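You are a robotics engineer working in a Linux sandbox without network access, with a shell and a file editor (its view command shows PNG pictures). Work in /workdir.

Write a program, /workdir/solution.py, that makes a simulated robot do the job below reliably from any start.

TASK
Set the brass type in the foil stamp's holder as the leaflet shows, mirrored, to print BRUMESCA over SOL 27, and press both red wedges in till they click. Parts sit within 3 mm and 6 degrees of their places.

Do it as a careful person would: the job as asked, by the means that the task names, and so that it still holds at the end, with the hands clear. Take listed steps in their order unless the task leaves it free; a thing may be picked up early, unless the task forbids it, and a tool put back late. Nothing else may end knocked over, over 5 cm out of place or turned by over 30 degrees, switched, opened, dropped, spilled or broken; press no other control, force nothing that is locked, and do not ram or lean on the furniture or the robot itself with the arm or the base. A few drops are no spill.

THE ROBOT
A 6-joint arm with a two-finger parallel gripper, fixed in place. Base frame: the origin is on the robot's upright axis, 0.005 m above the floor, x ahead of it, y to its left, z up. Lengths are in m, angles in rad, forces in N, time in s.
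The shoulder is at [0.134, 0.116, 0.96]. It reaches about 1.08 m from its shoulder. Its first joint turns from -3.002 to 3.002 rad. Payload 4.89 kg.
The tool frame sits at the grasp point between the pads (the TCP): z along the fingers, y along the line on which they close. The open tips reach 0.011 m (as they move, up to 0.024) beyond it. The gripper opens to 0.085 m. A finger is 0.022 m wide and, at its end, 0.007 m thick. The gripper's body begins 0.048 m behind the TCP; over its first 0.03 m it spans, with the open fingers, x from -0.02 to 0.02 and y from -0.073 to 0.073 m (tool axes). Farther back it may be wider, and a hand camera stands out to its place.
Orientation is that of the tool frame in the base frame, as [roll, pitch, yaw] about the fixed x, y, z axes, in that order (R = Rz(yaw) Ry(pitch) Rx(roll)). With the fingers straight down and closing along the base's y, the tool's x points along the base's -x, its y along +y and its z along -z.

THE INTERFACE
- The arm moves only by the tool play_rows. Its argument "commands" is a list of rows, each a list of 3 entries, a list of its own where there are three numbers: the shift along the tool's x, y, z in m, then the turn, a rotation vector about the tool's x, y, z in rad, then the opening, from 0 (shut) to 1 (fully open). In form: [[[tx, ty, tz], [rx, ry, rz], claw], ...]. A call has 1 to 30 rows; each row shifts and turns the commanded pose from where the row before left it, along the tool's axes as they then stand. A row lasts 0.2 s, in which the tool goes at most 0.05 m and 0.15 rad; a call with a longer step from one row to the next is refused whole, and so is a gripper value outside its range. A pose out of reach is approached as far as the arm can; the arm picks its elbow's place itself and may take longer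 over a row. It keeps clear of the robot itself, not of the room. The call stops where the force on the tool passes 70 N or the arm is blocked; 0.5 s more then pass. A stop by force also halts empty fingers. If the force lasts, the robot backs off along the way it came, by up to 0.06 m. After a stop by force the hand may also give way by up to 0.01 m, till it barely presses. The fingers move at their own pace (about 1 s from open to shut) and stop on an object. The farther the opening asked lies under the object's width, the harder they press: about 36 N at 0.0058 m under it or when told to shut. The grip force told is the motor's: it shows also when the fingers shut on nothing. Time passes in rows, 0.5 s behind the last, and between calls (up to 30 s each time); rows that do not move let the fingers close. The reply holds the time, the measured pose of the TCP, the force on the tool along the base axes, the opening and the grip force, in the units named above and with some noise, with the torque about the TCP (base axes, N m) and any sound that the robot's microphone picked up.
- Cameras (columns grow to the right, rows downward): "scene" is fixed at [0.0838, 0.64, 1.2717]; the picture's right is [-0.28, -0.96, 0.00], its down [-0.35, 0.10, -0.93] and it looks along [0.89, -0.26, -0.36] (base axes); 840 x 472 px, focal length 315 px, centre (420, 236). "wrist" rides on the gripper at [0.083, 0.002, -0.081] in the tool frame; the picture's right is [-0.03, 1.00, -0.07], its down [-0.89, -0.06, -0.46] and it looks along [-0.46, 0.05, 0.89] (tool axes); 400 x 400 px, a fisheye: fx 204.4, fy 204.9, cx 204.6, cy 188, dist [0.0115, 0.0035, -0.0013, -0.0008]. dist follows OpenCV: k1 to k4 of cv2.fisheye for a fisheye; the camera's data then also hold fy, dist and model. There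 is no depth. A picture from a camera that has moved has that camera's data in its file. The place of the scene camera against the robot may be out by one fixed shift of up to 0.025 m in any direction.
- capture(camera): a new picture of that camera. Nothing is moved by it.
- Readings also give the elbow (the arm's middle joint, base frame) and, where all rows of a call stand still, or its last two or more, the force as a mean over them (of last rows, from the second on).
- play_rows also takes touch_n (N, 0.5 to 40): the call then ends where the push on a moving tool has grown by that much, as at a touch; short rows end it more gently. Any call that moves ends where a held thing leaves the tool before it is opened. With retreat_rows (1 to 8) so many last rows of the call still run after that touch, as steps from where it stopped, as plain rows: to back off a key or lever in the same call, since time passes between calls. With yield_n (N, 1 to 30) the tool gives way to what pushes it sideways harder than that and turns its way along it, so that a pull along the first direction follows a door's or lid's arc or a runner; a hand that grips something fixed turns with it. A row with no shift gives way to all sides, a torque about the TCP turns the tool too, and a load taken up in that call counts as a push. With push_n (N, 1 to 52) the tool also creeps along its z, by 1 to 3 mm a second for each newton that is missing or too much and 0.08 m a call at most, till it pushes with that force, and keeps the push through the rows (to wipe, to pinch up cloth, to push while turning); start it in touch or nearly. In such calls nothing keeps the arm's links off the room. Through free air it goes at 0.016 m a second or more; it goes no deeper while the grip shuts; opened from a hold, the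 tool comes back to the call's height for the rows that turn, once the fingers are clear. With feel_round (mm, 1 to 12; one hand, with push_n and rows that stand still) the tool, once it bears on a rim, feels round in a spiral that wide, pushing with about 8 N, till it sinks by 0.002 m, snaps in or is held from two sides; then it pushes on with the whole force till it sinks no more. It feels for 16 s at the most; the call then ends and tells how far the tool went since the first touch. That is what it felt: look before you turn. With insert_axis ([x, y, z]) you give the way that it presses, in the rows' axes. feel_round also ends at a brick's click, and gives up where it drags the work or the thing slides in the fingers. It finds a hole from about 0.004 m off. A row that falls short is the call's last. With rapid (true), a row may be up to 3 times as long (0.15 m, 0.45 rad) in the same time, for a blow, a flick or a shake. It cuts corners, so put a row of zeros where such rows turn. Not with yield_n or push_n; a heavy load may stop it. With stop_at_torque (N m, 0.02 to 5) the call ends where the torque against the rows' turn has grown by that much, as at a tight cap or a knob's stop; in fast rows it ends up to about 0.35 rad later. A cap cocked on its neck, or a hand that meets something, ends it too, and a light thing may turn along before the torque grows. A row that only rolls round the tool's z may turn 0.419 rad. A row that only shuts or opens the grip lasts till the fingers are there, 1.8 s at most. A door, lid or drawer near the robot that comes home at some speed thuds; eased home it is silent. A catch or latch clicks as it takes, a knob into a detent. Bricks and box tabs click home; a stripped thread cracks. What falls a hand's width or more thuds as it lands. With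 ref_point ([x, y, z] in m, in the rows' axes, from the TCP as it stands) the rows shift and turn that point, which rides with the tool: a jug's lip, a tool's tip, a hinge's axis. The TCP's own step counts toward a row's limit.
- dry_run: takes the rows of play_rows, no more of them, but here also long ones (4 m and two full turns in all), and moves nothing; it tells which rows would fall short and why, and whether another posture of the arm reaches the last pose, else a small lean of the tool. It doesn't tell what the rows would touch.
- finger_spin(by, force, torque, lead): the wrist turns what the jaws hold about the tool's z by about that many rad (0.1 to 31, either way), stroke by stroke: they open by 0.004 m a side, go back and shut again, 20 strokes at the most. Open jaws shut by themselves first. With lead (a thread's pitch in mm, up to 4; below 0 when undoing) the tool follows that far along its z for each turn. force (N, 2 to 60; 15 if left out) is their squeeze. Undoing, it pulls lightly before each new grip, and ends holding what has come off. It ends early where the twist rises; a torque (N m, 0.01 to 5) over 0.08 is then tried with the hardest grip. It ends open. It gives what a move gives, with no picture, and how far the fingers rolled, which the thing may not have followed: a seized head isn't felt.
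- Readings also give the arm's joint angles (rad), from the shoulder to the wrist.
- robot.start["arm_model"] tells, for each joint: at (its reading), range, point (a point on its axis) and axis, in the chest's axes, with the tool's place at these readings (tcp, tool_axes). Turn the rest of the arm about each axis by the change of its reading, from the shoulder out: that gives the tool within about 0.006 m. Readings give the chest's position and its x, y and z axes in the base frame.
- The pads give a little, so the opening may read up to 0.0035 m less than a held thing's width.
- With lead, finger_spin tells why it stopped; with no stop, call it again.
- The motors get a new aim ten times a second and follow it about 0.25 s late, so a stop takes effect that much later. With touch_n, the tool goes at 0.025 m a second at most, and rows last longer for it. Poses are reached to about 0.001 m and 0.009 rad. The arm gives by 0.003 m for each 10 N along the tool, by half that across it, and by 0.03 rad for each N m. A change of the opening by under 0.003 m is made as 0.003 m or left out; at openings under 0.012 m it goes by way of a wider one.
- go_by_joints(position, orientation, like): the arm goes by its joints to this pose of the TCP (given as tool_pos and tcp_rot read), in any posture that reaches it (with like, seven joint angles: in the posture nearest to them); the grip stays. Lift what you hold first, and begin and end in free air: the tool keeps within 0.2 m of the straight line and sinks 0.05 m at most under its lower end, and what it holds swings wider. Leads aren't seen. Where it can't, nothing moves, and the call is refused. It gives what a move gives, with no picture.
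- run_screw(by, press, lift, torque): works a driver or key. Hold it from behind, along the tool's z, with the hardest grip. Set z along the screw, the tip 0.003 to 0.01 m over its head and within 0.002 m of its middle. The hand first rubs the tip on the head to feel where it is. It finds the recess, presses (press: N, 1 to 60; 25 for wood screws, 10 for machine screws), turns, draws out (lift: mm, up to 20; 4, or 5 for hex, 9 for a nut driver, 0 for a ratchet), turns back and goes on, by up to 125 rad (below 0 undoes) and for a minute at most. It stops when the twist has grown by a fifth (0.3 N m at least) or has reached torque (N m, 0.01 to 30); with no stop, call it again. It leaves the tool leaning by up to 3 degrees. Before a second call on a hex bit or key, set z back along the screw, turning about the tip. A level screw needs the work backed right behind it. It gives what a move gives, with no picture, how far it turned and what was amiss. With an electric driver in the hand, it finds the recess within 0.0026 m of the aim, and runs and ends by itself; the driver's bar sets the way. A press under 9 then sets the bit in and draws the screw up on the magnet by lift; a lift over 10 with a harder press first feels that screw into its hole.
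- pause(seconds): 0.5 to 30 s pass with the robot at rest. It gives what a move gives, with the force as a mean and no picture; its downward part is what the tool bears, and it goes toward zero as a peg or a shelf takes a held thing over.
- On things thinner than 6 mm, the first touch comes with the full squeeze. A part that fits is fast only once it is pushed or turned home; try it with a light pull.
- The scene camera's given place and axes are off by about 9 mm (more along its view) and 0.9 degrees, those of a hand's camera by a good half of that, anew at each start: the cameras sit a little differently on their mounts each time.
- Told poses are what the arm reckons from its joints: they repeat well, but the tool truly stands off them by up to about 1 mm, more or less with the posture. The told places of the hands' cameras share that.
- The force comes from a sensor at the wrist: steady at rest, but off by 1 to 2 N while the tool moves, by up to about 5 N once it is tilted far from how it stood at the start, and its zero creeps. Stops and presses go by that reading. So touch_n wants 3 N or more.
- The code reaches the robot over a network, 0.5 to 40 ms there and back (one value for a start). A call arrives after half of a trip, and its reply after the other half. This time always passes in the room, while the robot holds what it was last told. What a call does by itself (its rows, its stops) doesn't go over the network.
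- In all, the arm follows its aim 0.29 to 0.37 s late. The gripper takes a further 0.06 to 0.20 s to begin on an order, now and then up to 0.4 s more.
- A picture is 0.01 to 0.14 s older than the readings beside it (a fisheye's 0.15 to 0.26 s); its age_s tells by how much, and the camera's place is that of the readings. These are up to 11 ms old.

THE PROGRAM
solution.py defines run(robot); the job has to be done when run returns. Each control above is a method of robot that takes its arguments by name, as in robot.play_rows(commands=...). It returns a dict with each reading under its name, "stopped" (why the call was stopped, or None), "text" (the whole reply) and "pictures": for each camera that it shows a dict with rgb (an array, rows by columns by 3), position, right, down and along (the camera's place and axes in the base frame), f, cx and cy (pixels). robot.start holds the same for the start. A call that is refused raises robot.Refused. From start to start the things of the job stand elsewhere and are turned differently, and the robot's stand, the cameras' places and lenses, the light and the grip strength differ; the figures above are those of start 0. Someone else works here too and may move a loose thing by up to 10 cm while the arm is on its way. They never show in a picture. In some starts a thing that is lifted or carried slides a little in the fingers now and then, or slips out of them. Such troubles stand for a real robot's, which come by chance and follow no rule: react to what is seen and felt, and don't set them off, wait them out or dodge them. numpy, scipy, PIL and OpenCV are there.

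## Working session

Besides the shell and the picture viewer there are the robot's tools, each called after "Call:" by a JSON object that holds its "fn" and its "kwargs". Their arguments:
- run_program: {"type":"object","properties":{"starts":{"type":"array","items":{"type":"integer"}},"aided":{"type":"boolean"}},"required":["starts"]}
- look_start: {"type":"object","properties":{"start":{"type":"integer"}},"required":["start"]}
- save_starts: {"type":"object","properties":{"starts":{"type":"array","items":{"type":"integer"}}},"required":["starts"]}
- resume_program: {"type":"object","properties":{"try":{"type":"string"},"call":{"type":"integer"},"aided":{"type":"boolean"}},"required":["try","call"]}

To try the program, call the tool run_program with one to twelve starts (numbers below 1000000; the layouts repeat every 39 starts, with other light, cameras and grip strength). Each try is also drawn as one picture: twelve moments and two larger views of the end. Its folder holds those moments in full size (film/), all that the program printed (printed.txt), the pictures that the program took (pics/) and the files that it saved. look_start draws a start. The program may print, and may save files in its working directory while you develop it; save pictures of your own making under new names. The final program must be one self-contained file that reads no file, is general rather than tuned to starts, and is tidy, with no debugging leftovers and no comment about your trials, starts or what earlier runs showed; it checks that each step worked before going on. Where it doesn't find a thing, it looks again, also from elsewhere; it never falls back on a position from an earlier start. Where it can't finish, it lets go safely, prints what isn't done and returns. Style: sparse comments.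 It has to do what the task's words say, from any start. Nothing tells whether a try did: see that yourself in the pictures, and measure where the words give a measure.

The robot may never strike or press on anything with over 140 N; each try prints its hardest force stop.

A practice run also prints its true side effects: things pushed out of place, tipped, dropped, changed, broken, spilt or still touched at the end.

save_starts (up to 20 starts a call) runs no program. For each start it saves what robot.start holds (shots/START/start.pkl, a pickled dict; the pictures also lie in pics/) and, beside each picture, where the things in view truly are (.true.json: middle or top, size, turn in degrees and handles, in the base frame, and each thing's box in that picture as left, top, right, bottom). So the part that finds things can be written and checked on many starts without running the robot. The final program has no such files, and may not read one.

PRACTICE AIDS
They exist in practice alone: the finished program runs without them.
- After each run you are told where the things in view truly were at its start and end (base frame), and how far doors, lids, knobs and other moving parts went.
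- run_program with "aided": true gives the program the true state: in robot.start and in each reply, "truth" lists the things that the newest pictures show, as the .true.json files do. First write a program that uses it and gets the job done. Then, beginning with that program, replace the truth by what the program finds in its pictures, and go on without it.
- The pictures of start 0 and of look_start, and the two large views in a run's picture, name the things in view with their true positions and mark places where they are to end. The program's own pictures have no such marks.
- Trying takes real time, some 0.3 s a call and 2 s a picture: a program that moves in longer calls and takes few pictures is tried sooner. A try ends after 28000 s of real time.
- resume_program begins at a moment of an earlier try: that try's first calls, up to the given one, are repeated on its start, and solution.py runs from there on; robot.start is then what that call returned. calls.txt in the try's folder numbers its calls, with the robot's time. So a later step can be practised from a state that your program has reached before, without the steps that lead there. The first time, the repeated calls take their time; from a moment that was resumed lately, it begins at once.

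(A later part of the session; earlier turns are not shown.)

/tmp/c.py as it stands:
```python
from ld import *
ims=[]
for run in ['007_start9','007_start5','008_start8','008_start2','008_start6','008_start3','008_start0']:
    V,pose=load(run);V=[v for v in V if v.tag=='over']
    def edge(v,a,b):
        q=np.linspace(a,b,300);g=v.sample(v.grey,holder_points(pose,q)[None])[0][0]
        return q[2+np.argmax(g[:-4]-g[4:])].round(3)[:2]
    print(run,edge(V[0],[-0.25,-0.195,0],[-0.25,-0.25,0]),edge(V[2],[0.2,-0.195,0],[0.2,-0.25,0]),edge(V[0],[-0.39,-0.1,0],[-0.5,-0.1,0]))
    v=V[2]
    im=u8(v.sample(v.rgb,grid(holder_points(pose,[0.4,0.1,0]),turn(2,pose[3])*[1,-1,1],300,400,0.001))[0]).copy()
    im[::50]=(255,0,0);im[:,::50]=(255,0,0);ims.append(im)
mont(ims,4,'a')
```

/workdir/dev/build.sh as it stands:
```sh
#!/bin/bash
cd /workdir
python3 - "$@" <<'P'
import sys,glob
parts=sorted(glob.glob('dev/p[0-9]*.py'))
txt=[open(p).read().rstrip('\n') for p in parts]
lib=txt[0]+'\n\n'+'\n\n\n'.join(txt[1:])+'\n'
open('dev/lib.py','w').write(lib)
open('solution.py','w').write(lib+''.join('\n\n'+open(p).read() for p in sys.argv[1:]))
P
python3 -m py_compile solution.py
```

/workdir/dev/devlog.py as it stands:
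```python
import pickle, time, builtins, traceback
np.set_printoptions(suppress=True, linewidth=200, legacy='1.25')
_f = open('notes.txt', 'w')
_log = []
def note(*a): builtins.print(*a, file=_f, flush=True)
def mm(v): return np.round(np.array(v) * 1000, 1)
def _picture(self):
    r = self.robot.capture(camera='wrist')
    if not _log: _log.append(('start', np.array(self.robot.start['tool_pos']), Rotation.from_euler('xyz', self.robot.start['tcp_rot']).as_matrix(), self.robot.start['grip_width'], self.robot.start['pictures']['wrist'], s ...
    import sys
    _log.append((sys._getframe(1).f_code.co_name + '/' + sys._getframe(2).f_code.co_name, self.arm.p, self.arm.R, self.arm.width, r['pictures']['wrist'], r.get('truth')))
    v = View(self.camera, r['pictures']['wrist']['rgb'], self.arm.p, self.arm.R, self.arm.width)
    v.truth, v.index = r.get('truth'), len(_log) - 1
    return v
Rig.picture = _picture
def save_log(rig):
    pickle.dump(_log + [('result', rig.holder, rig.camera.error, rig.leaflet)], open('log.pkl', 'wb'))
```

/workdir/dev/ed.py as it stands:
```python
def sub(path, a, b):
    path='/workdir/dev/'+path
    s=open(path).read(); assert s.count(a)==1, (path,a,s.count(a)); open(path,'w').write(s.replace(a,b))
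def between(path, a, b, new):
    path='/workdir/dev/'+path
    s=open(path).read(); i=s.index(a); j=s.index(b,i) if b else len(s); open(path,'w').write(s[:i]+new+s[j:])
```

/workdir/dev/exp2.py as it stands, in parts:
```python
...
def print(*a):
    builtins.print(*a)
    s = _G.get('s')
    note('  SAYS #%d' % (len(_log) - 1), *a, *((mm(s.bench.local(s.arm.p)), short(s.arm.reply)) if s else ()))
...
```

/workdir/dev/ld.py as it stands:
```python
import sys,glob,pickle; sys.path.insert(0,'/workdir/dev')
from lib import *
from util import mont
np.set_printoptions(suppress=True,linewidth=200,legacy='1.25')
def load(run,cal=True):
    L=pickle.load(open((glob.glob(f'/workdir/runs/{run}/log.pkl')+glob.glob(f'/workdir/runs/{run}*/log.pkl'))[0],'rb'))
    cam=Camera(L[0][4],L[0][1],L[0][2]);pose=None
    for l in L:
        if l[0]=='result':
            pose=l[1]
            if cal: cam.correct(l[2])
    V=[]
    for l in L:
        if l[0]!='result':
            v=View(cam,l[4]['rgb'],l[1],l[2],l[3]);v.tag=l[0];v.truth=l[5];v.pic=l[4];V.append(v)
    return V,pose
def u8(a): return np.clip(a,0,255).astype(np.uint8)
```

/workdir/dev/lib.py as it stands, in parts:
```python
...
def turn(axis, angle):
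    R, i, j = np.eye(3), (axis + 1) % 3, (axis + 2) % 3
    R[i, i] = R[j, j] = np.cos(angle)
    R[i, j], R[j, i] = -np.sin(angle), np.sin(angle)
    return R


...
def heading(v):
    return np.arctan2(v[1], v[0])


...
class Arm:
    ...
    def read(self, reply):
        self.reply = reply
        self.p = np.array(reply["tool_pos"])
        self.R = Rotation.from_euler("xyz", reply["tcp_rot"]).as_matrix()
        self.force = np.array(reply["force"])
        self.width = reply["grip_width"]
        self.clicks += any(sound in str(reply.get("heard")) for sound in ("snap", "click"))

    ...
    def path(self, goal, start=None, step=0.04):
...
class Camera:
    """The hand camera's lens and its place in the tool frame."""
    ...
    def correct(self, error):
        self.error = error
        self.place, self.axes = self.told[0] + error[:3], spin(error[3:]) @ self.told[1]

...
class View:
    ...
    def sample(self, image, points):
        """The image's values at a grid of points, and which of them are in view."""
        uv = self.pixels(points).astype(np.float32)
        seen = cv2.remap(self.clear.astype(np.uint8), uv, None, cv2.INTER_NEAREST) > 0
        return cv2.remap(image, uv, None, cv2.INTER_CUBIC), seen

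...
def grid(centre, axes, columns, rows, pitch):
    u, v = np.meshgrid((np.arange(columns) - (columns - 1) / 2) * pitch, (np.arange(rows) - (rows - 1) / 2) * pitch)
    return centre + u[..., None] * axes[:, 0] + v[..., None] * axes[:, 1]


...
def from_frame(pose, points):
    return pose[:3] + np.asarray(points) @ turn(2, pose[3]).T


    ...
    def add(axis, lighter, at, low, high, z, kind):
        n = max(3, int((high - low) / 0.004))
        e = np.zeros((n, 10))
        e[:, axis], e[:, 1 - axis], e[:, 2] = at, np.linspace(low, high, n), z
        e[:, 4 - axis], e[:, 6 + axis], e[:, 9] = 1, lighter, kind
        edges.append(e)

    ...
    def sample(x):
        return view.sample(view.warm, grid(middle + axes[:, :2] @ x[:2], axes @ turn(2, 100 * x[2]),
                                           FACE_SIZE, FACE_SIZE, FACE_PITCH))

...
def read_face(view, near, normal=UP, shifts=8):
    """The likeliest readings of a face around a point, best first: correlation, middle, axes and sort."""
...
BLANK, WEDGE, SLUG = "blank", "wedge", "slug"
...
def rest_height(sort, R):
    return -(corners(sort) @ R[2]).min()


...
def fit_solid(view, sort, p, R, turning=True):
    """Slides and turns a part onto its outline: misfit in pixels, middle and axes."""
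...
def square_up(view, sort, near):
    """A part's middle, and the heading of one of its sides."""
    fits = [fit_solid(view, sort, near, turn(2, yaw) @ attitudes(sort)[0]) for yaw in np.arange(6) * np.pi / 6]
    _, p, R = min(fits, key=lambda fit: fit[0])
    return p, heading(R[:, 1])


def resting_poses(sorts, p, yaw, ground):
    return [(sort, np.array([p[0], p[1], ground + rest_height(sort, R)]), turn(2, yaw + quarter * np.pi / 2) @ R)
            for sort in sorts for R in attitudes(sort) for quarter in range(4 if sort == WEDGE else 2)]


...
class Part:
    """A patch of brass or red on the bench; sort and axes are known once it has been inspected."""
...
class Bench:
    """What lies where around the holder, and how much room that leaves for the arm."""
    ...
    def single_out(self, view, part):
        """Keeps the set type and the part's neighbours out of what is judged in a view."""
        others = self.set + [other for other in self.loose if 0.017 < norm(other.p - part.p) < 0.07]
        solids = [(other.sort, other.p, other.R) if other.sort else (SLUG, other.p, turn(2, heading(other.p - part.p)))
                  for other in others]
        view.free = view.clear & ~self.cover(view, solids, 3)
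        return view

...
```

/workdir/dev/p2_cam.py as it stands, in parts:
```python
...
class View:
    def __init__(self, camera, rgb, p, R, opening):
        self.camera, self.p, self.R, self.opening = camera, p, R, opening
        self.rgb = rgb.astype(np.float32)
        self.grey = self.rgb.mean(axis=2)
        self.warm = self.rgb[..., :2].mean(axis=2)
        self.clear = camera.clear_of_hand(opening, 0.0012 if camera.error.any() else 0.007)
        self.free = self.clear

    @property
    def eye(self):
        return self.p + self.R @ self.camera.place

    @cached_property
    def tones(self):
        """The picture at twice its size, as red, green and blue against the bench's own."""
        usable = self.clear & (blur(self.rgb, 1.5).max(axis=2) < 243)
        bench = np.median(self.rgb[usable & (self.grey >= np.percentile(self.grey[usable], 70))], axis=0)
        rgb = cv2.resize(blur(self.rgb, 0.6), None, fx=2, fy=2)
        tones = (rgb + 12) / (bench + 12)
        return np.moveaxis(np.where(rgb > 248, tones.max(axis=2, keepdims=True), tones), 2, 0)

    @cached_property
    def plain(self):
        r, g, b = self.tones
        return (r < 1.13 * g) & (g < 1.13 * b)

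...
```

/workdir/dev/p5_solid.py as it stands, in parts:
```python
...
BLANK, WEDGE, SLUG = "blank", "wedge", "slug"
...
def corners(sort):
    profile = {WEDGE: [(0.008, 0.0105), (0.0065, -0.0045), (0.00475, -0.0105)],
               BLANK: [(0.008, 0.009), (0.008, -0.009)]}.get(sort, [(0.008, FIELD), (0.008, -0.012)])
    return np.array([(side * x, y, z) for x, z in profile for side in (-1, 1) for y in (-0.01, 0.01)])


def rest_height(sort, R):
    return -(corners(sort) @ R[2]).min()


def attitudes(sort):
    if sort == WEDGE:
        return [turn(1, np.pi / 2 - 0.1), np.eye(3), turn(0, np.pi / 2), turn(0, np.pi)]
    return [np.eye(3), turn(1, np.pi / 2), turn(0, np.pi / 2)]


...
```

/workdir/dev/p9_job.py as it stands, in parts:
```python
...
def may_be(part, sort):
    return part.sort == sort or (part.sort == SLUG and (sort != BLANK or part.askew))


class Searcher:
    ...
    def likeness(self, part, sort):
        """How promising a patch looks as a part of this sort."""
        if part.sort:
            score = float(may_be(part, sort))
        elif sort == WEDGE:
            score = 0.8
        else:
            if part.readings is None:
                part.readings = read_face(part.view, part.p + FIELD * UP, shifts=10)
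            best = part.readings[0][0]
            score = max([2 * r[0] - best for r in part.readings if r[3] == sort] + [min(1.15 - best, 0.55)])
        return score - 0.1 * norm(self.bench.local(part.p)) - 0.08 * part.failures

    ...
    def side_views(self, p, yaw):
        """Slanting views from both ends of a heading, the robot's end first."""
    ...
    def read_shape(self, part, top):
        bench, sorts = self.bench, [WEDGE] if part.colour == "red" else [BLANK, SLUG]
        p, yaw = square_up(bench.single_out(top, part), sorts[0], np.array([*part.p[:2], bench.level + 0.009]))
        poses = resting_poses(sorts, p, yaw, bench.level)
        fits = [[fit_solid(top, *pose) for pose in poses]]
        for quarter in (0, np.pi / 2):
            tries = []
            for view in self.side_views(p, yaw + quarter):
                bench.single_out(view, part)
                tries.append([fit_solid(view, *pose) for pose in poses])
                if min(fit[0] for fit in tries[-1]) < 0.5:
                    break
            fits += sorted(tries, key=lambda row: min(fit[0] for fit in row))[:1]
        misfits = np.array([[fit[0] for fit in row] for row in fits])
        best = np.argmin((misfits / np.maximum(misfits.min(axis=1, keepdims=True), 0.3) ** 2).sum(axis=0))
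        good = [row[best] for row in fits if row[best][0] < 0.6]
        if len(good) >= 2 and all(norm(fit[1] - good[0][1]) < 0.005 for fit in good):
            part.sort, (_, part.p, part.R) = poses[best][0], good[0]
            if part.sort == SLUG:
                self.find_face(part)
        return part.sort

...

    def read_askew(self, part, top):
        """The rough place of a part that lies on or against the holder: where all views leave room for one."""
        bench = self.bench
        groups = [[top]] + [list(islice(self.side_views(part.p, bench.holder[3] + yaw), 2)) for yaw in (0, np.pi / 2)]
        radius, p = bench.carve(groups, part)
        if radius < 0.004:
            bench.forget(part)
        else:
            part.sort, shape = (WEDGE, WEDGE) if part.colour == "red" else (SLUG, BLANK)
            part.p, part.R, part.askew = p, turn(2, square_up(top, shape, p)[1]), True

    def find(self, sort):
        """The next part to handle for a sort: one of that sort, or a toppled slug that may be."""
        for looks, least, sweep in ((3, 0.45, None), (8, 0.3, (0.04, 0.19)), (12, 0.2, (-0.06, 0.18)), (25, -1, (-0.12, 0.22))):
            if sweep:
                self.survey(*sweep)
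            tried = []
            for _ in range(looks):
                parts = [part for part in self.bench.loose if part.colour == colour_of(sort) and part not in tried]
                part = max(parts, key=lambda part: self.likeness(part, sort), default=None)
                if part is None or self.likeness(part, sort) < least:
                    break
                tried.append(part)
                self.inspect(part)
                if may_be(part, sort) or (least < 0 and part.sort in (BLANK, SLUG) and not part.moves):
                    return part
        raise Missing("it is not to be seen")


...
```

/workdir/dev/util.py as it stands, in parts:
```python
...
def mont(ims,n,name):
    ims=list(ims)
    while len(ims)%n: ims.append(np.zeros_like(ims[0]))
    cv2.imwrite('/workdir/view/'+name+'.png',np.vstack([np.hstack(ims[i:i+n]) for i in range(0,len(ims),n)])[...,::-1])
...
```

View /workdir/view/a.png

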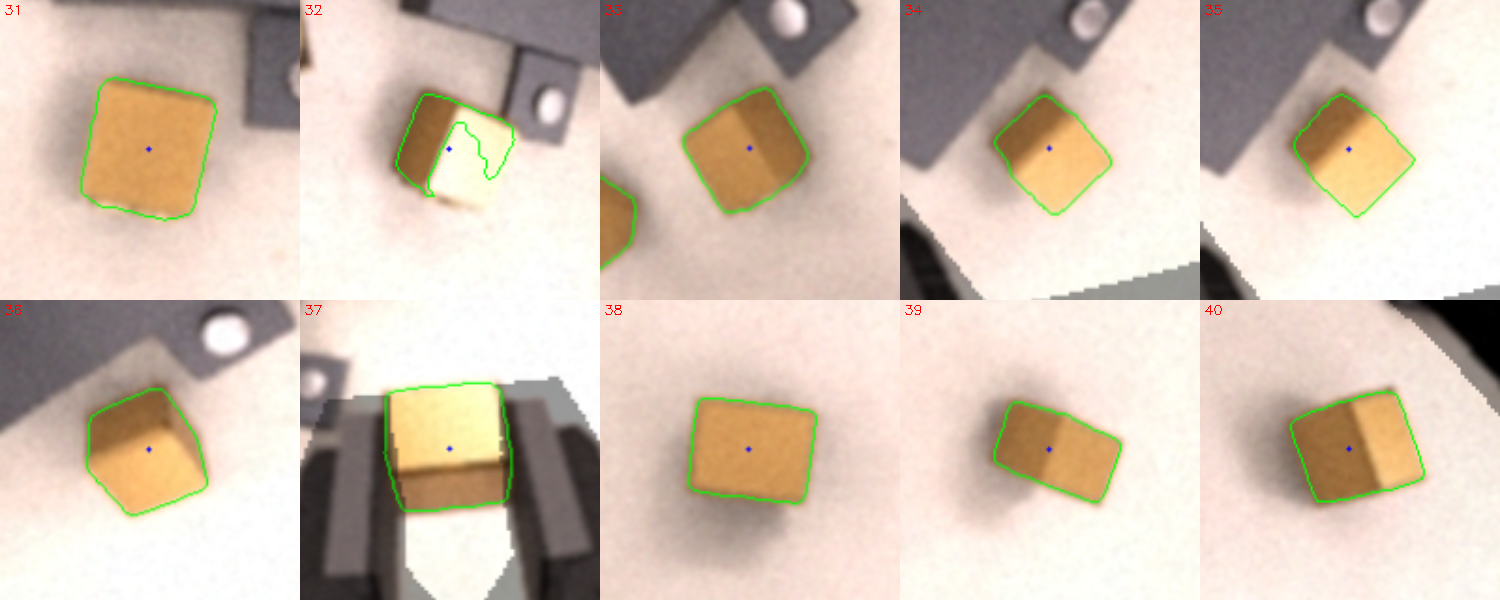

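```bash
cd /workdir && cat > /tmp/a.py <<'E'
from lay import *
V,pose=load('017_start16')
def tr(i): return [t for t in V[i].truth if t['name']=='letter r slug'][0]
p=np.array(tr(35)['centre']);d=(V[35].eye-p)*[1,1,0];d/=norm(d)
print([(round(r[0],2),r[3]) for r in read_face(V[35],p+0.0113*d,d,6)])
p,yaw=square_up(V[38],BLANK,np.array([*tr(38)['centre'][:2],pose[2]+.009]))
poses=resting_poses([BLANK,SLUG],p,yaw,pose[2])
poses+=[(SLUG,np.array([*p[:2],pose[2]+0.012]),turn(2,yaw+q)@turn(0,np.pi)) for q in(0,np.pi/2)]
F=[[fit_solid(V[i],*q) for q in poses] for i in(38,39,40)]
for f in F: print(np.round([x[0] for x in f],2))
for f in F[1:]: print(np.round([1000*norm(x[1]-y[1]) for x,y in zip(f,F[0])],1))
E
./py /tmp/a.py
```

```text
[(0.79, 'L'), (0.74, 'L'), (0.62, 'E'), (0.54, '7')]
[1.6  0.27 1.75 0.72 1.26 0.68 1.57 0.2  1.31 1.61 1.98 0.79 1.78 0.26]
[1.6  0.34 1.8  1.14 1.26 0.36 1.3  0.51 1.33 1.57 1.73 0.45 1.24 0.61]
[1.17 0.47 0.58 0.48 1.17 0.48 1.61 0.56 0.98 0.46 1.66 0.93 1.66 0.68]
[0.4 4.  1.7 4.1 4.2 2.3 0.8 1.9 5.3 4.2 2.4 4.4 1.6 0.7]
[5.4 4.4 6.1 5.5 4.3 3.6 2.2 2.5 6.9 5.2 2.7 3.9 1.2 1.5]
```

```bash
cd /workdir && cat > dev/shapes.py <<'E'
# collects the views of every shape inspection in the logs
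from lay import *
import re,os
out=pickle.load(open('/workdir/dev/shapes.pkl','rb')) if os.path.exists('/workdir/dev/shapes.pkl') else {}
for d in sorted(glob.glob('/workdir/runs/0*')):
    name=os.path.basename(d)
    if name in out or not os.path.exists(d+'/log.pkl') or not os.path.exists(d+'/notes.txt'): continue
    lines=open(d+'/notes.txt').read().split('\n')
    if not any('inspect #' in l for l in lines): continue
    L=pickle.load(open(d+'/log.pkl','rb'));pose=L[-1][1];prev=0;out[name]=[]
    cam=Camera(L[0][4],L[0][1],L[0][2]);cam.correct(L[-1][2])
    for l in lines:
        m=re.search(r'inspect #(\d+) (\w+) +(ASKEW)? *\[([^\]]*)\]',l)
        if m and m[2] in('blank','slug','wedge','None') and not m[3]:
            n=int(m[1]);p=from_frame(pose,np.array(m[4].split(),float)/1000)
            idx=[i for i in range(max(prev+1,n-9),n+1) if L[i][0]=='look/look_at']
            eye={i:L[i][1]+L[i][2]@cam.place for i in idx}
            tops=[i for i in idx if norm((eye[i]-p)[:2])<0.06 and eye[i][2]-p[2]<0.185]
            ts=[t for i in idx[::-1] for t in L[i][5] or [] if norm((np.array(t['centre'])-p)[:2])<0.012]
            if tops and ts and tops[-1]<n:
                out[name].append((m[2],ts[0],pose,L[0],L[-1][2],[L[i][1:4]+(L[i][4]['rgb'],) for i in range(tops[-1],n+1)],n,L[n][5]))
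        m=re.search(r'#(\d+)',l)
        if m: prev=int(m[1])
pickle.dump(out,open('/workdir/dev/shapes.pkl','wb'))
print(Counter((c[0],c[1]['name'].split()[0],int(round(c[1]['tilt'],-1))) for v in out.values() for c in v))
E
./py dev/shapes.py; ls -la dev/shapes.pkl
```

```text
Traceback (most recent call last):
  File "/workdir/dev/shapes.py", line 16, in <module>
    idx=[i for i in range(max(prev+1,n-9),n+1) if L[i][0]=='look/look_at']
                                                  ~^^^
IndexError: list index out of range
ls: cannot access 'dev/shapes.pkl': No such file or directory
```

```bash
cd /workdir && sed -i "s/and not m\[3\]:/and not m[3] and int(m[1])<len(L)-1:/" dev/shapes.py && ./py dev/shapes.py; ls -la dev/shapes.pkl
```

```text
Counter({('wedge', 'locking', 80): 70, ('blank', 'blank', 0): 28, ('wedge', 'locking', 0): 26, ('slug', 'letter', 90): 13, ('None', 'letter', 90): 8, ('slug', 'letter', 180): 6, ('blank', 'letter', 180): 5, ('None', 'blank', 0): 2, ('wedge', 'locking', 180): 2, ('None', 'letter', 180): 2, ('slug', 'figure', 90): 2, ('blank', 'letter', 0): 1, ('slug', 'figure', 180): 1, ('None', 'locking', 80): 1})
-rw-r--r-- 1 agent agent 310191834 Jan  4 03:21 dev/shapes.pkl
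```

```bash
cd /workdir && ./py - <<'E'
from ed import *
sub('p5_solid.py','''    return [np.eye(3), turn(1, np.pi / 2), turn(0, np.pi / 2)]
''','''    return [np.eye(3), turn(1, np.pi / 2), turn(0, np.pi / 2)] + [turn(0, np.pi)] * (sort == SLUG)
''')
E
dev/build.sh dev/devlog.py dev/exp2.py; cat > dev/shapefit.py <<'E'
from lay import *
S=pickle.load(open('/workdir/dev/shapes.pkl','rb'));res=[]
for name,cs in S.items():
    for said,t,pose,L0,err,vs,n,truth in cs:
        if t['tilt']<30 and 'wedge' not in t['name'] and 'blank' not in t['name']: continue
        if t['foot_top_z'][0]>pose[2]+0.003: continue
        cam=Camera(L0[4],L0[1],L0[2]);cam.correct(err)
        V=[View(cam,v[3],*v[:3]) for v in vs]
        b=Bench(None,pose,None);c=np.array(t['centre'])
        for o in truth:
            if o['name'].endswith(('slug','wedge')) and norm(np.array(o['centre'])-c)>0.005: b.loose.append(Part('brass',np.array(o['centre']),None))
        part=Part('brass',c,None)
        for v in V: b.single_out(v,part)
        sorts=[WEDGE] if 'wedge' in t['name'] else [BLANK,SLUG]
        p,yaw=square_up(V[0],sorts[0],np.array([*c[:2],pose[2]+.009]))
        poses=resting_poses(sorts,p,yaw,pose[2])
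        F=[[fit_solid(v,*q) for q in poses] for v in V]
        res.append((name,n,said,t,pose,poses,F,[v.eye for v in V],yaw))
pickle.dump(res,open('/workdir/dev/shapefit.pkl','wb'))
E
time ./py dev/shapefit.py
cat > /tmp/a.py <<'E'
from lay import *
R_=pickle.load(open('/workdir/dev/shapefit.pkl','rb'))
for lam in (0,0.1,0.2,0.4):
    out=[]
    for name,n,said,t,pose,poses,F,eyes,yaw in R_:
        c=np.array(t['centre']);rows=[F[0]]
        for q in(0,1):
            g=[f for f,e in zip(F[1:],eyes[1:]) if int(abs(np.sin(heading(e-c)-yaw))>0.707)==q]
            first=[f for f in g if min(x[0] for x in f)<0.5]
            rows+=first[:1] or sorted(g,key=lambda f:min(x[0] for x in f))[:1]
        M=np.array([[x[0] for x in f] for f in rows]);P=np.array([[x[1] for x in f] for f in rows])
        w=1/np.maximum(M.min(1),0.3)**2;w/=w.sum()
        mean=np.tensordot(w,P,1)
        s=w@(M+lam*1000*np.minimum(norm(P-mean,axis=2),0.004))
        h=t['foot_top_z'][1]-t['foot_top_z'][0]
        def ok(q):
            tl=np.degrees(np.arccos(np.clip(q[2][2,2],-1,1)))
            return (q[0]==BLANK)==('blank' in t['name']) and abs(tl-t['tilt'])<4 and (q[0]==WEDGE or abs(np.ptp(corners(q[0])@q[2][2])-h)<0.002)
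        good=np.array([ok(q) for q in poses])
        if not good.any(): continue
        k=np.flatnonzero(good)[s[good].argmin()]
        same=np.array([good[i] and abs(poses[i][2][:,1]@poses[k][2][:,1])>0.9 and (poses[i][0]!=WEDGE or poses[i][2][:,2]@poses[k][2][:,2]>0.9) for i in range(len(poses))])
        out.append((s[~same].min()-s[k],name,n,t['name'][:8],t['tilt'],len(rows),round(1000*norm((mean[k]-c)[:2]),1),round(1000*norm((P[0,k]-c)[:2]),1),round(s[k],2)))
    out.sort()
    print(lam,len(out),'wrong',sum(o[0]<0 for o in out),'err',np.mean([o[6] for o in out]).round(2),np.mean([o[7] for o in out]).round(2),np.percentile([o[8] for o in out],[50,90,100]))
    for o in out[:7]: print('   ',round(o[0],2),*o[1:])
E
./py /tmp/a.py
```

```text
0 166 wrong 10 err 0.91 0.78 [0.3  0.42 0.69]
    -0.33 017_start16 179 letter r 180 3 1.5 1.4 0.69
    -0.07 017_start16 162 letter r 180 3 1.1 0.4 0.39
    -0.07 017_start16 229 letter r 180 3 1.0 0.2 0.35
    -0.06 017_start16 204 letter r 180 3 1.0 0.1 0.4
    -0.05 017_start16 273 letter r 180 3 1.1 0.3 0.37
    -0.05 017_start16 110 letter r 180 3 1.2 0.2 0.37
    -0.05 017_start16 40 letter r 180 3 1.1 0.3 0.38
0.1 166 wrong 4 err 0.9 0.78 [0.4  0.54 0.83]
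    -0.23 017_start16 179 letter r 180 3 1.5 1.4 0.83
    -0.0 017_start18 178 figure s 180 3 0.7 1.0 0.34
    -0.0 017_start18 107 letter s 180 3 0.6 0.5 0.4
    -0.0 017_start18 121 letter s 180 3 1.1 0.4 0.38
    0.0 017_start16 204 letter r 180 3 1.0 0.1 0.53
    0.0 017_start16 229 letter r 180 3 1.0 0.2 0.48
    0.0 017_start16 273 letter r 180 3 1.1 0.3 0.5
0.2 166 wrong 5 err 0.9 0.77 [0.48 0.67 0.97]
    -0.12 017_start16 179 letter r 180 3 1.5 1.4 0.97
    -0.0 017_start18 178 figure s 180 3 0.7 1.0 0.43
    -0.0 017_start18 107 letter s 180 3 0.6 0.5 0.54
    -0.0 017_start18 121 letter s 180 3 1.1 0.4 0.5
    -0.0 017_start16 229 letter r 180 3 1.0 0.2 0.61
    0.0 012_start9 44 letter r 180 3 1.1 1.0 0.42
    0.0 017_start16 40 letter r 180 3 1.1 0.3 0.63
0.4 166 wrong 6 err 0.91 0.77 [0.66  0.905 1.34 ]
    -0.0 017_start18 178 figure s 180 3 0.7 1.0 0.62
    -0.0 017_start18 107 letter s 180 3 0.6 0.5 0.82
    -0.0 017_start18 121 letter s 180 3 1.1 0.4 0.75
    -0.0 017_start16 179 letter r 180 3 1.5 1.4 1.26
    -0.0 017_start16 40 letter r 180 3 1.1 0.3 0.88
    -0.0 017_start16 273 letter r 180 3 1.1 0.3 0.86
    0.0 012_start9 44 letter r 180 3 1.1 1.0 0.57
real	2m24.358s
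user	2m21.187s
sys	0m3.035s
```

```bash
cd /workdir && ./py - <<'E'
from ed import *
sub('p5_solid.py','''    return [np.eye(3), turn(1, np.pi / 2), turn(0, np.pi / 2)] + [turn(0, np.pi)] * (sort == SLUG)
''','''    return [turn(0, np.pi * (sort == SLUG)), turn(1, np.pi / 2), turn(0, np.pi / 2)]
''')
sub('p5_solid.py','''    return -(corners(sort) @ R[2]).min()
''','''    depths = -corners(sort) @ R[2]
    return (depths if sort == WEDGE else abs(depths)).max()
''')
E
dev/build.sh dev/devlog.py dev/exp2.py; ./py dev/shapefit.py & 
cat > /tmp/b.py <<'E'
from lay import *
S=pickle.load(open('/workdir/dev/shapes.pkl','rb'));R_={(r[0],r[1]):r for r in pickle.load(open('/workdir/dev/shapefit.pkl','rb'))}
ims=[]
for name,cs in S.items():
    for said,t,pose,L0,err,vs,n,truth in cs:
        if said!='slug' or t['tilt']!=90 or (name,n) not in R_: continue
        cam=Camera(L0[4],L0[1],L0[2]);cam.correct(err)
        F=R_[name,n][6];k=8+np.argmin(np.median([[x[0] for x in f[8:12]] for f in F],axis=0));_,p,R=F[0][k]
        p=p-0.00075*R[:,2]
        for v in vs[1:]:
            v=View(cam,v[3],*v[:3]);d=(v.eye-p)@R[:,2]
            if abs(d)<0.05: continue
            a=R[:,2]*np.sign(d);mid=p+0.01125*a
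            sc=read_face(v,mid,a,6)[0][0]
            T=cv2.resize(np.moveaxis(v.tones,0,2),None,fx=.5,fy=.5,interpolation=cv2.INTER_AREA)
            r,g,b=np.moveaxis(v.sample(T,grid(mid,R,9,12,0.001))[0],2,0)
            G=v.sample(np.log(v.grey+10),grid(mid,R,9,12,0.001))[0]
            im=u8(v.sample(v.rgb,grid(mid,R,130,130,0.0002))[0]).copy()
            for j,s in enumerate((sc,np.median(np.log(r/b)),G.std())): cv2.putText(im,'%.2f'%s,(2,12+j*14),0,0.45,(0,0,255))
            ims.append(im)
mont(ims,11,'a')
E
./py /tmp/b.py; wait; ./py /tmp/a.py
```

```text
0 166 wrong 7 err 0.88 0.78 [0.305 0.43  0.83 ]
    -0.48 017_start16 179 letter r 180 3 1.2 1.2 0.83
    -0.16 017_start16 162 letter r 180 3 0.7 0.4 0.48
    -0.16 017_start16 229 letter r 180 3 0.6 0.2 0.45
    -0.15 017_start16 273 letter r 180 3 0.6 0.3 0.47
    -0.14 017_start16 204 letter r 180 3 0.6 0.2 0.48
    -0.13 017_start16 110 letter r 180 3 0.7 0.2 0.45
    -0.13 017_start16 40 letter r 180 3 0.6 0.3 0.46
0.1 166 wrong 1 err 0.87 0.77 [0.4   0.545 0.92 ]
    -0.31 017_start16 179 letter r 180 3 1.2 1.2 0.92
    0.02 017_start16 162 letter r 180 3 0.7 0.4 0.55
    0.03 017_start16 229 letter r 180 3 0.6 0.2 0.51
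    0.04 017_start16 273 letter r 180 3 0.6 0.3 0.52
    0.04 017_start16 204 letter r 180 3 0.6 0.2 0.55
    0.04 012_start3 188 locking  84 3 1.7 1.9 0.53
    0.04 012_start3 163 locking  84 3 1.0 0.8 0.54
0.2 166 wrong 1 err 0.87 0.77 [0.48 0.67 1.  ]
    -0.15 017_start16 179 letter r 180 3 1.2 1.2 1.0
    0.0 017_start4 51 locking  84 3 1.2 0.4 0.57
    0.0 012_start3 138 locking  84 3 1.7 1.7 0.67
    0.0 017_start4 91 locking  84 3 0.9 0.8 0.54
    0.0 012_start3 188 locking  84 3 1.9 1.7 0.63
    0.01 012_start3 163 locking  84 3 1.4 0.7 0.65
    0.01 012_start3 183 locking  84 3 1.3 1.6 0.67
0.4 166 wrong 0 err 0.88 0.77 [0.65 0.89 1.34]
    0.02 017_start21 92 blank sl 0 3 0.7 1.1 1.04
    0.02 017_start18 73 locking  84 3 0.5 1.4 0.87
    0.02 015_start5 113 locking  84 3 1.4 1.8 0.8
    0.03 012_start3 79 locking  84 3 0.6 1.4 1.15
    0.04 012_start1 107 locking  180 3 3.3 2.0 0.94
    0.04 012_start3 123 locking  84 3 0.8 1.2 0.92
    0.04 012_start9 188 locking  84 3 0.6 0.9 0.79
```

View /workdir/view/a.png

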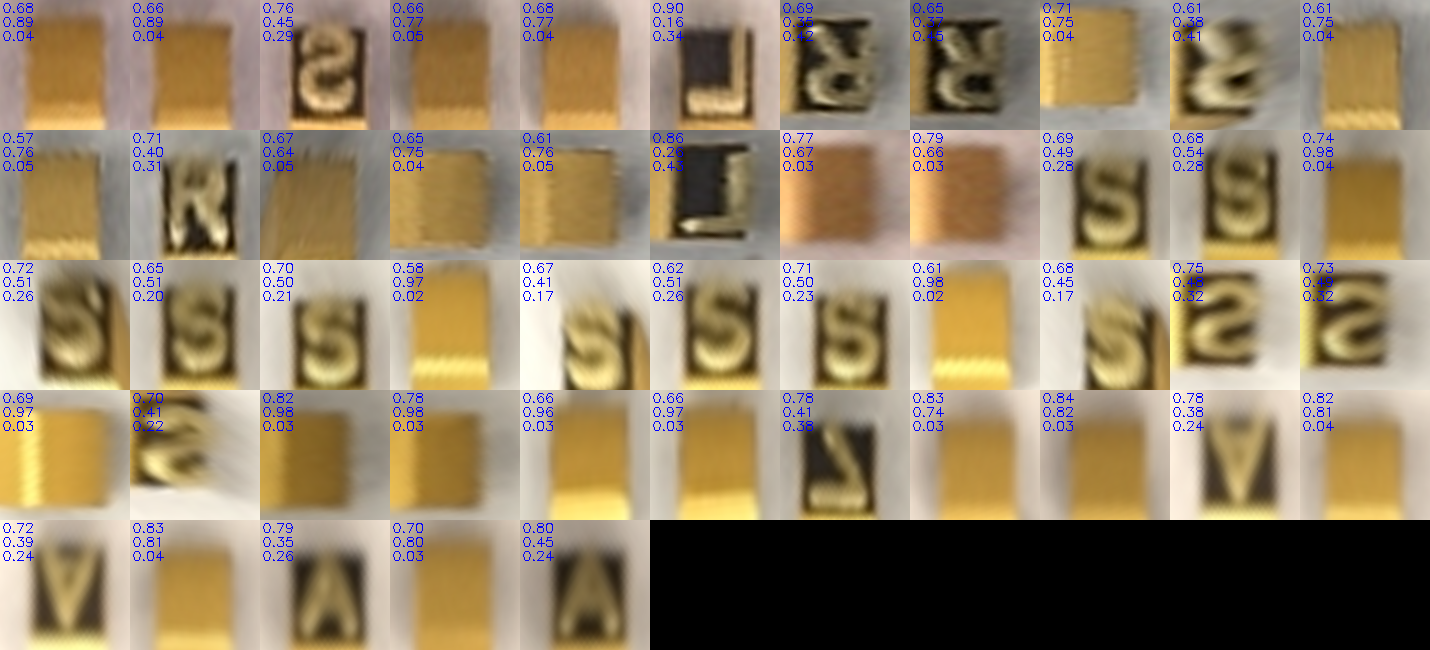

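```bash
cd /workdir && sed -e 's/for lam in (0,0.1,0.2,0.4):/for lam,red in product((0,0.05,0.15,0.25,0.3),(0,1)):/' -e "s/        c=np.array(t\['centre'\]);rows/        if ('wedge' in t['name'])!=red: continue\n&/" -e 's/out\[:7\]/out[:4]/' /tmp/a.py > /tmp/c.py && ./py /tmp/c.py
```

```text
0 67 wrong 7 err 0.74 0.66 [0.3  0.46 0.83]
    -0.48 017_start16 179 letter r 180 3 1.2 1.2 0.83
    -0.16 017_start16 162 letter r 180 3 0.7 0.4 0.48
    -0.16 017_start16 229 letter r 180 3 0.6 0.2 0.45
    -0.15 017_start16 273 letter r 180 3 0.6 0.3 0.47
0 99 wrong 0 err 0.98 0.86 [0.31 0.42 0.46]
    0.0 012_start3 143 locking  84 3 0.5 1.2 0.44
    0.0 012_start3 128 locking  84 3 1.7 1.4 0.44
    0.01 017_start20 104 locking  84 3 2.1 0.6 0.46
    0.01 012_start1 101 locking  84 3 1.5 2.6 0.46
0.05 67 wrong 7 err 0.74 0.66 [0.34  0.494 0.87 ]
    -0.39 017_start16 179 letter r 180 3 1.2 1.2 0.87
    -0.07 017_start16 162 letter r 180 3 0.7 0.4 0.52
    -0.07 017_start16 229 letter r 180 3 0.6 0.2 0.48
    -0.05 017_start16 273 letter r 180 3 0.6 0.3 0.5
0.05 99 wrong 0 err 0.97 0.85 [0.36 0.49 0.53]
    0.02 012_start3 143 locking  84 3 0.5 1.2 0.51
    0.03 012_start3 138 locking  84 3 1.7 1.7 0.49
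    0.03 012_start3 128 locking  84 3 0.8 1.2 0.5
    0.03 012_start3 163 locking  84 3 1.0 0.8 0.48
0.15 67 wrong 1 err 0.74 0.66 [0.41  0.574 0.96 ]
    -0.23 017_start16 179 letter r 180 3 1.2 1.2 0.96
    0.09 015_start9 190 letter e 90 3 1.0 0.5 0.38
    0.09 015_start9 241 letter e 90 3 0.9 1.3 0.39
    0.1 015_start9 43 letter e 90 3 0.8 0.5 0.4
0.15 99 wrong 0 err 0.97 0.85 [0.47 0.61 0.75]
    0.02 012_start3 188 locking  84 3 1.7 1.9 0.58
    0.02 012_start3 163 locking  84 3 1.0 0.8 0.6
    0.02 012_start3 138 locking  84 3 1.7 1.7 0.61
    0.03 012_start3 183 locking  84 3 1.3 1.6 0.61
0.25 67 wrong 1 err 0.74 0.66 [0.47 0.65 1.05]
    -0.06 017_start16 179 letter r 180 3 1.2 1.2 1.05
    0.08 015_start9 190 letter e 90 3 1.0 0.5 0.45
    0.09 015_start9 241 letter e 90 3 0.9 1.3 0.45
    0.09 015_start9 151 letter e 90 3 0.9 1.0 0.47
0.25 99 wrong 0 err 0.97 0.84 [0.56 0.75 0.99]
    0.0 012_start3 128 locking  84 3 0.8 1.2 0.73
    0.01 012_start1 49 locking  84 3 2.0 1.8 0.78
    0.01 012_start3 168 locking  84 3 1.6 1.0 0.72
    0.01 012_start3 143 locking  84 3 0.9 1.1 0.79
0.3 67 wrong 0 err 0.74 0.66 [0.51  0.684 1.09 ]
    0.02 017_start16 179 letter r 180 3 1.2 1.2 1.09
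    0.07 017_start21 92 blank sl 0 3 0.7 1.1 0.9
    0.08 015_start9 190 letter e 90 3 1.0 0.5 0.48
    0.09 015_start9 151 letter e 90 3 0.9 1.0 0.5
0.3 99 wrong 0 err 0.99 0.84 [0.61 0.81 1.11]
    0.0 012_start3 153 locking  84 3 1.7 1.4 0.85
    0.0 017_start19 53 locking  84 3 0.9 1.0 0.78
    0.01 017_start18 73 locking  84 3 0.7 1.2 0.76
    0.01 012_start3 193 locking  84 3 1.5 1.1 0.75
```

```bash
cd /workdir && cat > /tmp/c.py <<'E'
from lay import *
R_=pickle.load(open('/workdir/dev/shapefit.pkl','rb'))
for lam in (0,0.05,0.1,0.15,0.25):
    out=[];seen=set()
    for name,n,said,t,pose,poses,F,eyes,yaw in R_:
        if 'wedge' not in t['name'] or t['tilt']!=84: continue
        key=(name,tuple(t['centre']))
        if key in seen: continue
        seen.add(key)
        c=np.array(t['centre']);rows=[F[0]]
        for q in(0,1):
            g=[f for f,e in zip(F[1:],eyes[1:]) if int(abs(np.sin(heading(e-c)-yaw))>0.707)==q]
            first=[f for f in g if min(x[0] for x in f)<0.5]
            rows+=first[:1] or sorted(g,key=lambda f:min(x[0] for x in f))[:1]
        M=np.array([[x[0] for x in f] for f in rows]);P=np.array([[x[1] for x in f] for f in rows])
        w=1/np.maximum(M.min(1),0.3)**2;w/=w.sum()
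        mean=np.tensordot(w,P,1)
        s=w@(M+lam*1000*np.minimum(norm(P-mean,axis=2),0.004))
        k=np.argmax([np.cos(heading(q[2][:,2])-np.radians(t['yaw'])) for q in poses[:4]])
        out.append(round(s[(k+2)%4]-s[k],2))
    print(lam,sorted(out))
E
./py /tmp/c.py
```

```text
0 [-0.28, -0.28, -0.26, -0.24, -0.24, -0.24, -0.23, -0.22, -0.21, -0.21, -0.2, -0.2, -0.19, -0.18, -0.17, -0.16, -0.14, -0.13, -0.13, -0.12, -0.12, -0.12, -0.11, -0.1, -0.1, -0.1, -0.09, -0.09, -0.08, -0.07, -0.07, -0.06, -0.05, -0.04, -0.04, -0.02, -0.02, -0.02, -0.02, -0.02, -0.01, -0.01, 0.0, -0.0, 0.01, 0.01, 0.12, 0.16, 0.22, 0.25]
0.05 [-0.29, -0.26, -0.26, -0.26, -0.25, -0.25, -0.24, -0.23, -0.22, -0.22, -0.22, -0.21, -0.19, -0.19, -0.19, -0.18, -0.18, -0.18, -0.18, -0.18, -0.17, -0.17, -0.16, -0.16, -0.16, -0.16, -0.16, -0.14, -0.14, -0.14, -0.13, -0.13, -0.1, -0.09, -0.09, -0.08, -0.07, -0.07, -0.07, -0.06, -0.06, -0.04, -0.03, -0.03, -0.03, -0.02, 0.13, 0.17, 0.22, 0.23]
0.1 [-0.38, -0.29, -0.29, -0.28, -0.27, -0.26, -0.25, -0.25, -0.24, -0.24, -0.23, -0.23, -0.23, -0.23, -0.23, -0.23, -0.23, -0.22, -0.22, -0.22, -0.21, -0.21, -0.21, -0.21, -0.2, -0.2, -0.2, -0.2, -0.19, -0.19, -0.18, -0.16, -0.16, -0.15, -0.15, -0.15, -0.14, -0.13, -0.1, -0.09, -0.08, -0.06, -0.06, -0.05, -0.05, -0.04, 0.13, 0.18, 0.19, 0.24]
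0.15 [-0.47, -0.35, -0.34, -0.33, -0.3, -0.3, -0.3, -0.3, -0.3, -0.29, -0.29, -0.28, -0.27, -0.27, -0.27, -0.27, -0.27, -0.27, -0.26, -0.26, -0.26, -0.26, -0.25, -0.24, -0.23, -0.22, -0.22, -0.22, -0.21, -0.21, -0.21, -0.21, -0.21, -0.2, -0.18, -0.18, -0.14, -0.13, -0.12, -0.11, -0.1, -0.09, -0.08, -0.07, -0.07, -0.06, 0.14, 0.14, 0.2, 0.25]
0.25 [-0.66, -0.49, -0.48, -0.44, -0.44, -0.44, -0.43, -0.42, -0.42, -0.42, -0.41, -0.4, -0.38, -0.37, -0.37, -0.37, -0.37, -0.36, -0.35, -0.35, -0.35, -0.34, -0.34, -0.34, -0.33, -0.33, -0.32, -0.31, -0.28, -0.26, -0.22, -0.22, -0.21, -0.21, -0.17, -0.16, -0.15, -0.15, -0.15, -0.12, -0.12, -0.11, -0.11, -0.08, -0.08, -0.06, 0.06, 0.14, 0.24, 0.27]
```

```bash
cd /workdir && ./py - <<'E'
from ed import *
sub('p2_cam.py','''    @cached_property
    def tones(self):''','''    @property
    @lru_cache(maxsize=1)
    def tones(self):''')
between('p9_job.py','''        misfits = np.array([[fit[0]''','''    def read_askew(''','''        misfits, middles = (np.array([[fit[k] for fit in row] for row in fits]) for k in (0, 1))
        weights = np.maximum(misfits.min(axis=1), 0.3) ** -2
        scatter = norm(middles - np.average(middles, axis=0, weights=weights), axis=2)
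        best = np.argmin(weights @ (misfits + 200 * np.minimum(scatter, 0.004)))
        good = [row[best] for row in fits if row[best][0] < 0.65 + 0.1 * (part.failures > 1)]
        if len(good) >= 2 and all(norm(fit[1] - good[0][1]) < 0.005 for fit in good):
            part.sort, (_, part.p, part.R) = poses[best][0], good[0]
            if part.sort == SLUG and abs(part.R[2, 2]) < 0.5:
                self.find_face(part)

    def find_face(self, part):
        """Settles at which end a toppled slug has its letter: the other one is plain."""
        middle, axis = part.p - 0.00075 * part.R[:, 2], part.R[:, 2]
        contrast = {1: 0.1, -1: 0.1}
        for view in self.side_views(middle, heading(axis)):
            end = int(np.sign((view.eye - middle) @ axis))
            contrast[end] = np.log(view.sample(view.grey, grid(middle + end * 0.01125 * axis, part.R, 9, 12, 0.001))[0] + 10).std()
            if contrast[end] < 0.08:
                break
        if contrast[-1] > contrast[1]:
            part.p, part.R = 2 * middle - part.p, part.R @ turn(0, np.pi)

''')
sub('p9_job.py','''                if may_be(part, sort) or (least < 0 and part.sort in (BLANK, SLUG) and not part.moves):
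                    return part
''','''                if may_be(part, sort):
                    return part
                if least < 0.3 and part.sort in (BLANK, SLUG) and part.moves < 3:
                    # The blank and a slug on its face look alike until they are laid over.
                    part.sort, part.R = SLUG, part.R @ turn(0, np.pi * (part.R[2, 2] > 0.5))
                    part.p[2] = self.bench.level + rest_height(SLUG, part.R)
                    return part
''')
sub('p9_job.py','''            score = float(may_be(part, sort))''','''            score = 1.0 if may_be(part, sort) else (0.28 - 0.02 * part.moves) * (part.sort in (BLANK, SLUG))''')
E
cat > dev/prof.py <<'E'
_run2 = run
def run(robot):
    import cProfile, pstats, resource
    pr = cProfile.Profile(time.process_time)
    pr.runcall(_run2, robot)
    pstats.Stats(pr, stream=open('prof.txt', 'w')).sort_stats('cumtime').print_stats(45)
    note('END maxrss', resource.getrusage(resource.RUSAGE_SELF).ru_maxrss)
E
dev/build.sh dev/devlog.py dev/exp2.py dev/prof.py
```

```text
(no output)
```

Call:
{"fn": "run_program", "kwargs": {"starts": [16,9], "aided": true}}

```text
start 16: the program ran to its end; ended at 813 s after 450 calls; force stops 0; side effects: none; picture: runs/018_start16/film.png
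truly, at the start (base frame, m): letter b slug middle [0.781, 0.672, 0.756], turned -121.0 degrees; letter r slug middle [0.582, 0.424, 0.756], turned -49.0 degrees; letter u slug middle [0.442, 0.455, 0.756], turned 102.0 degrees; letter m slug middle [0.633, 0.377, 0.756], turned -60.0 degrees; letter e slug middle [0.497, 0.603, 0.756], turned 168.0 degrees; letter s slug middle [0.421, 0.413, 0.756], turned 109.0 degrees; letter c slug middle [0.52, 0.447, 0.756], turned 109.0 degrees; letter a slug middle [0.312, 0.501, 0.756], turned 53.0 degrees; letter s slug middle [0.74, 0.455, 0.756], turned -2.0 degrees; letter o slug middle [0.25, 0.56, 0.756], turned -117.0 degrees; letter l slug middle [0.546, 0.389, 0.756], turned -2.0 degrees; blank slug middle [0.558, 0.595, 0.753], turned 116.0 degrees; figure two slug middle [0.274, 0.406, 0.756], turned 43.0 degrees; figure seven slug middle [0.685, 0.584, 0.756], turned 98.0 degrees; locking wedge middle [0.197, 0.474, 0.752], turned 163.0 degrees; locking wedge middle [0.208, 0.615, 0.752], turned 76.0 degrees
truly, at the end (base frame, m): letter b slug middle [0.493, 0.57, 0.768], turned -8.0 degrees; letter r slug middle [0.477, 0.571, 0.768], turned -8.0 degrees; letter u slug middle [0.461, 0.574, 0.768], turned -8.0 degrees; letter m slug middle [0.445, 0.576, 0.768], turned -8.0 degrees; letter e slug middle [0.428, 0.578, 0.768], turned -8.0 degrees; letter s slug middle [0.412, 0.581, 0.768], turned 173.0 degrees; letter c slug middle [0.396, 0.582, 0.768], turned -7.0 degrees; letter a slug middle [0.38, 0.584, 0.768], turned -7.0 degrees; letter s slug middle [0.47, 0.518, 0.768], turned 173.0 degrees; letter o slug middle [0.454, 0.52, 0.768], turned -8.0 degrees; letter l slug middle [0.438, 0.523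, 0.768], turned -8.0 degrees; blank slug middle [0.422, 0.524, 0.765], turned 172.0 degrees; figure two slug middle [0.405, 0.527, 0.768], turned -7.0 degrees; figure seven slug middle [0.389, 0.529, 0.768], turned -7.0 degrees; locking wedge middle [0.373, 0.531, 0.767], turned -8.0 degrees; locking wedge middle [0.364, 0.587, 0.767], turned -7.0 degrees
7: the arm was stopped on its way
Both lines are set and locked.

start 9: the program ran to its end; ended at 1132 s after 652 calls; force stops 0; side effects: none; picture: runs/018_start9/film.png
truly, at the start (base frame, m): letter b slug middle [0.58, 0.474, 0.75], turned 4.0 degrees; letter r slug middle [0.111, 0.575, 0.75], turned 24.0 degrees; letter u slug middle [0.479, 0.485, 0.75], turned 114.0 degrees; letter m slug middle [0.17, 0.732, 0.75], turned -8.0 degrees; letter e slug middle [0.614, 0.441, 0.75], turned 166.0 degrees; letter s slug middle [0.518, 0.386, 0.75], turned 91.0 degrees; letter c slug middle [0.273, 0.614, 0.75], turned 69.0 degrees; letter a slug middle [0.514, 0.444, 0.75], turned 104.0 degrees; letter s slug middle [0.796, 0.417, 0.75], turned 127.0 degrees; letter o slug middle [0.491, 0.662, 0.75], turned 83.0 degrees; letter l slug middle [0.443, 0.448, 0.75], turned -19.0 degrees; blank slug middle [0.368, 0.522, 0.747], turned -15.0 degrees; figure two slug middle [0.69, 0.404, 0.75], turned 105.0 degrees; figure seven slug middle [0.656, 0.436, 0.75], turned -97.0 degrees; locking wedge middle [0.359, 0.444, 0.746], turned 46.0 degrees; letter p slug middle [0.26, 0.528, 0.75], turned 74.0 degrees
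truly, at the end (base frame, m): letter b slug middle [0.567, 0.582, 0.762], turned -7.0 degrees; letter r slug middle [0.551, 0.584, 0.762], turned -7.0 degrees; letter u slug middle [0.535, 0.586, 0.762], turned -7.0 degrees; letter m slug middle [0.52, 0.588, 0.762], turned -7.0 degrees; letter e slug middle [0.503, 0.589, 0.762], turned -7.0 degrees; letter s slug middle [0.487, 0.592, 0.762], turned 173.0 degrees; letter c slug middle [0.471, 0.593, 0.762], turned -7.0 degrees; letter a slug middle [0.455, 0.595, 0.762], turned -7.0 degrees; letter s slug middle [0.545, 0.53, 0.762], turned -7.0 degrees; letter o slug middle [0.529, 0.532, 0.762], turned 173.0 degrees; letter l slug middle [0.513, 0.534, 0.762], turned -7.0 degrees; blank slug middle [0.497, 0.536, 0.759], turned -7.0 degrees; figure two slug middle [0.481, 0.537, 0.762], turned -7.0 degrees; figure seven slug middle [0.465, 0.54, 0.762], turned -7.0 degrees; locking wedge middle [0.438, 0.597, 0.76], turned 173.0 degrees; letter p slug middle [0.26, 0.528, 0.75], turned 74.0 degrees
B: the arm was stopped on its way
C: the arm was stopped on its way
wedge: the fingers did not close on it squarely
wedge: the fingers did not close on it squarely
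wedge: the hand cannot get at it
wedge: the hand cannot get at it
wedge: the hand cannot get at it
wedge: the hand cannot get at it
wedge: the hand cannot get at it
wedge: the hand cannot get at it
wedge: the fingers did not close on it squarely
wedge: the hand cannot get at it
wedge: the hand cannot get at it
wedge: the hand cannot get at it
Not done: the hand cannot get at it.
Still to set: wedge
Wedges still to press: 1
```

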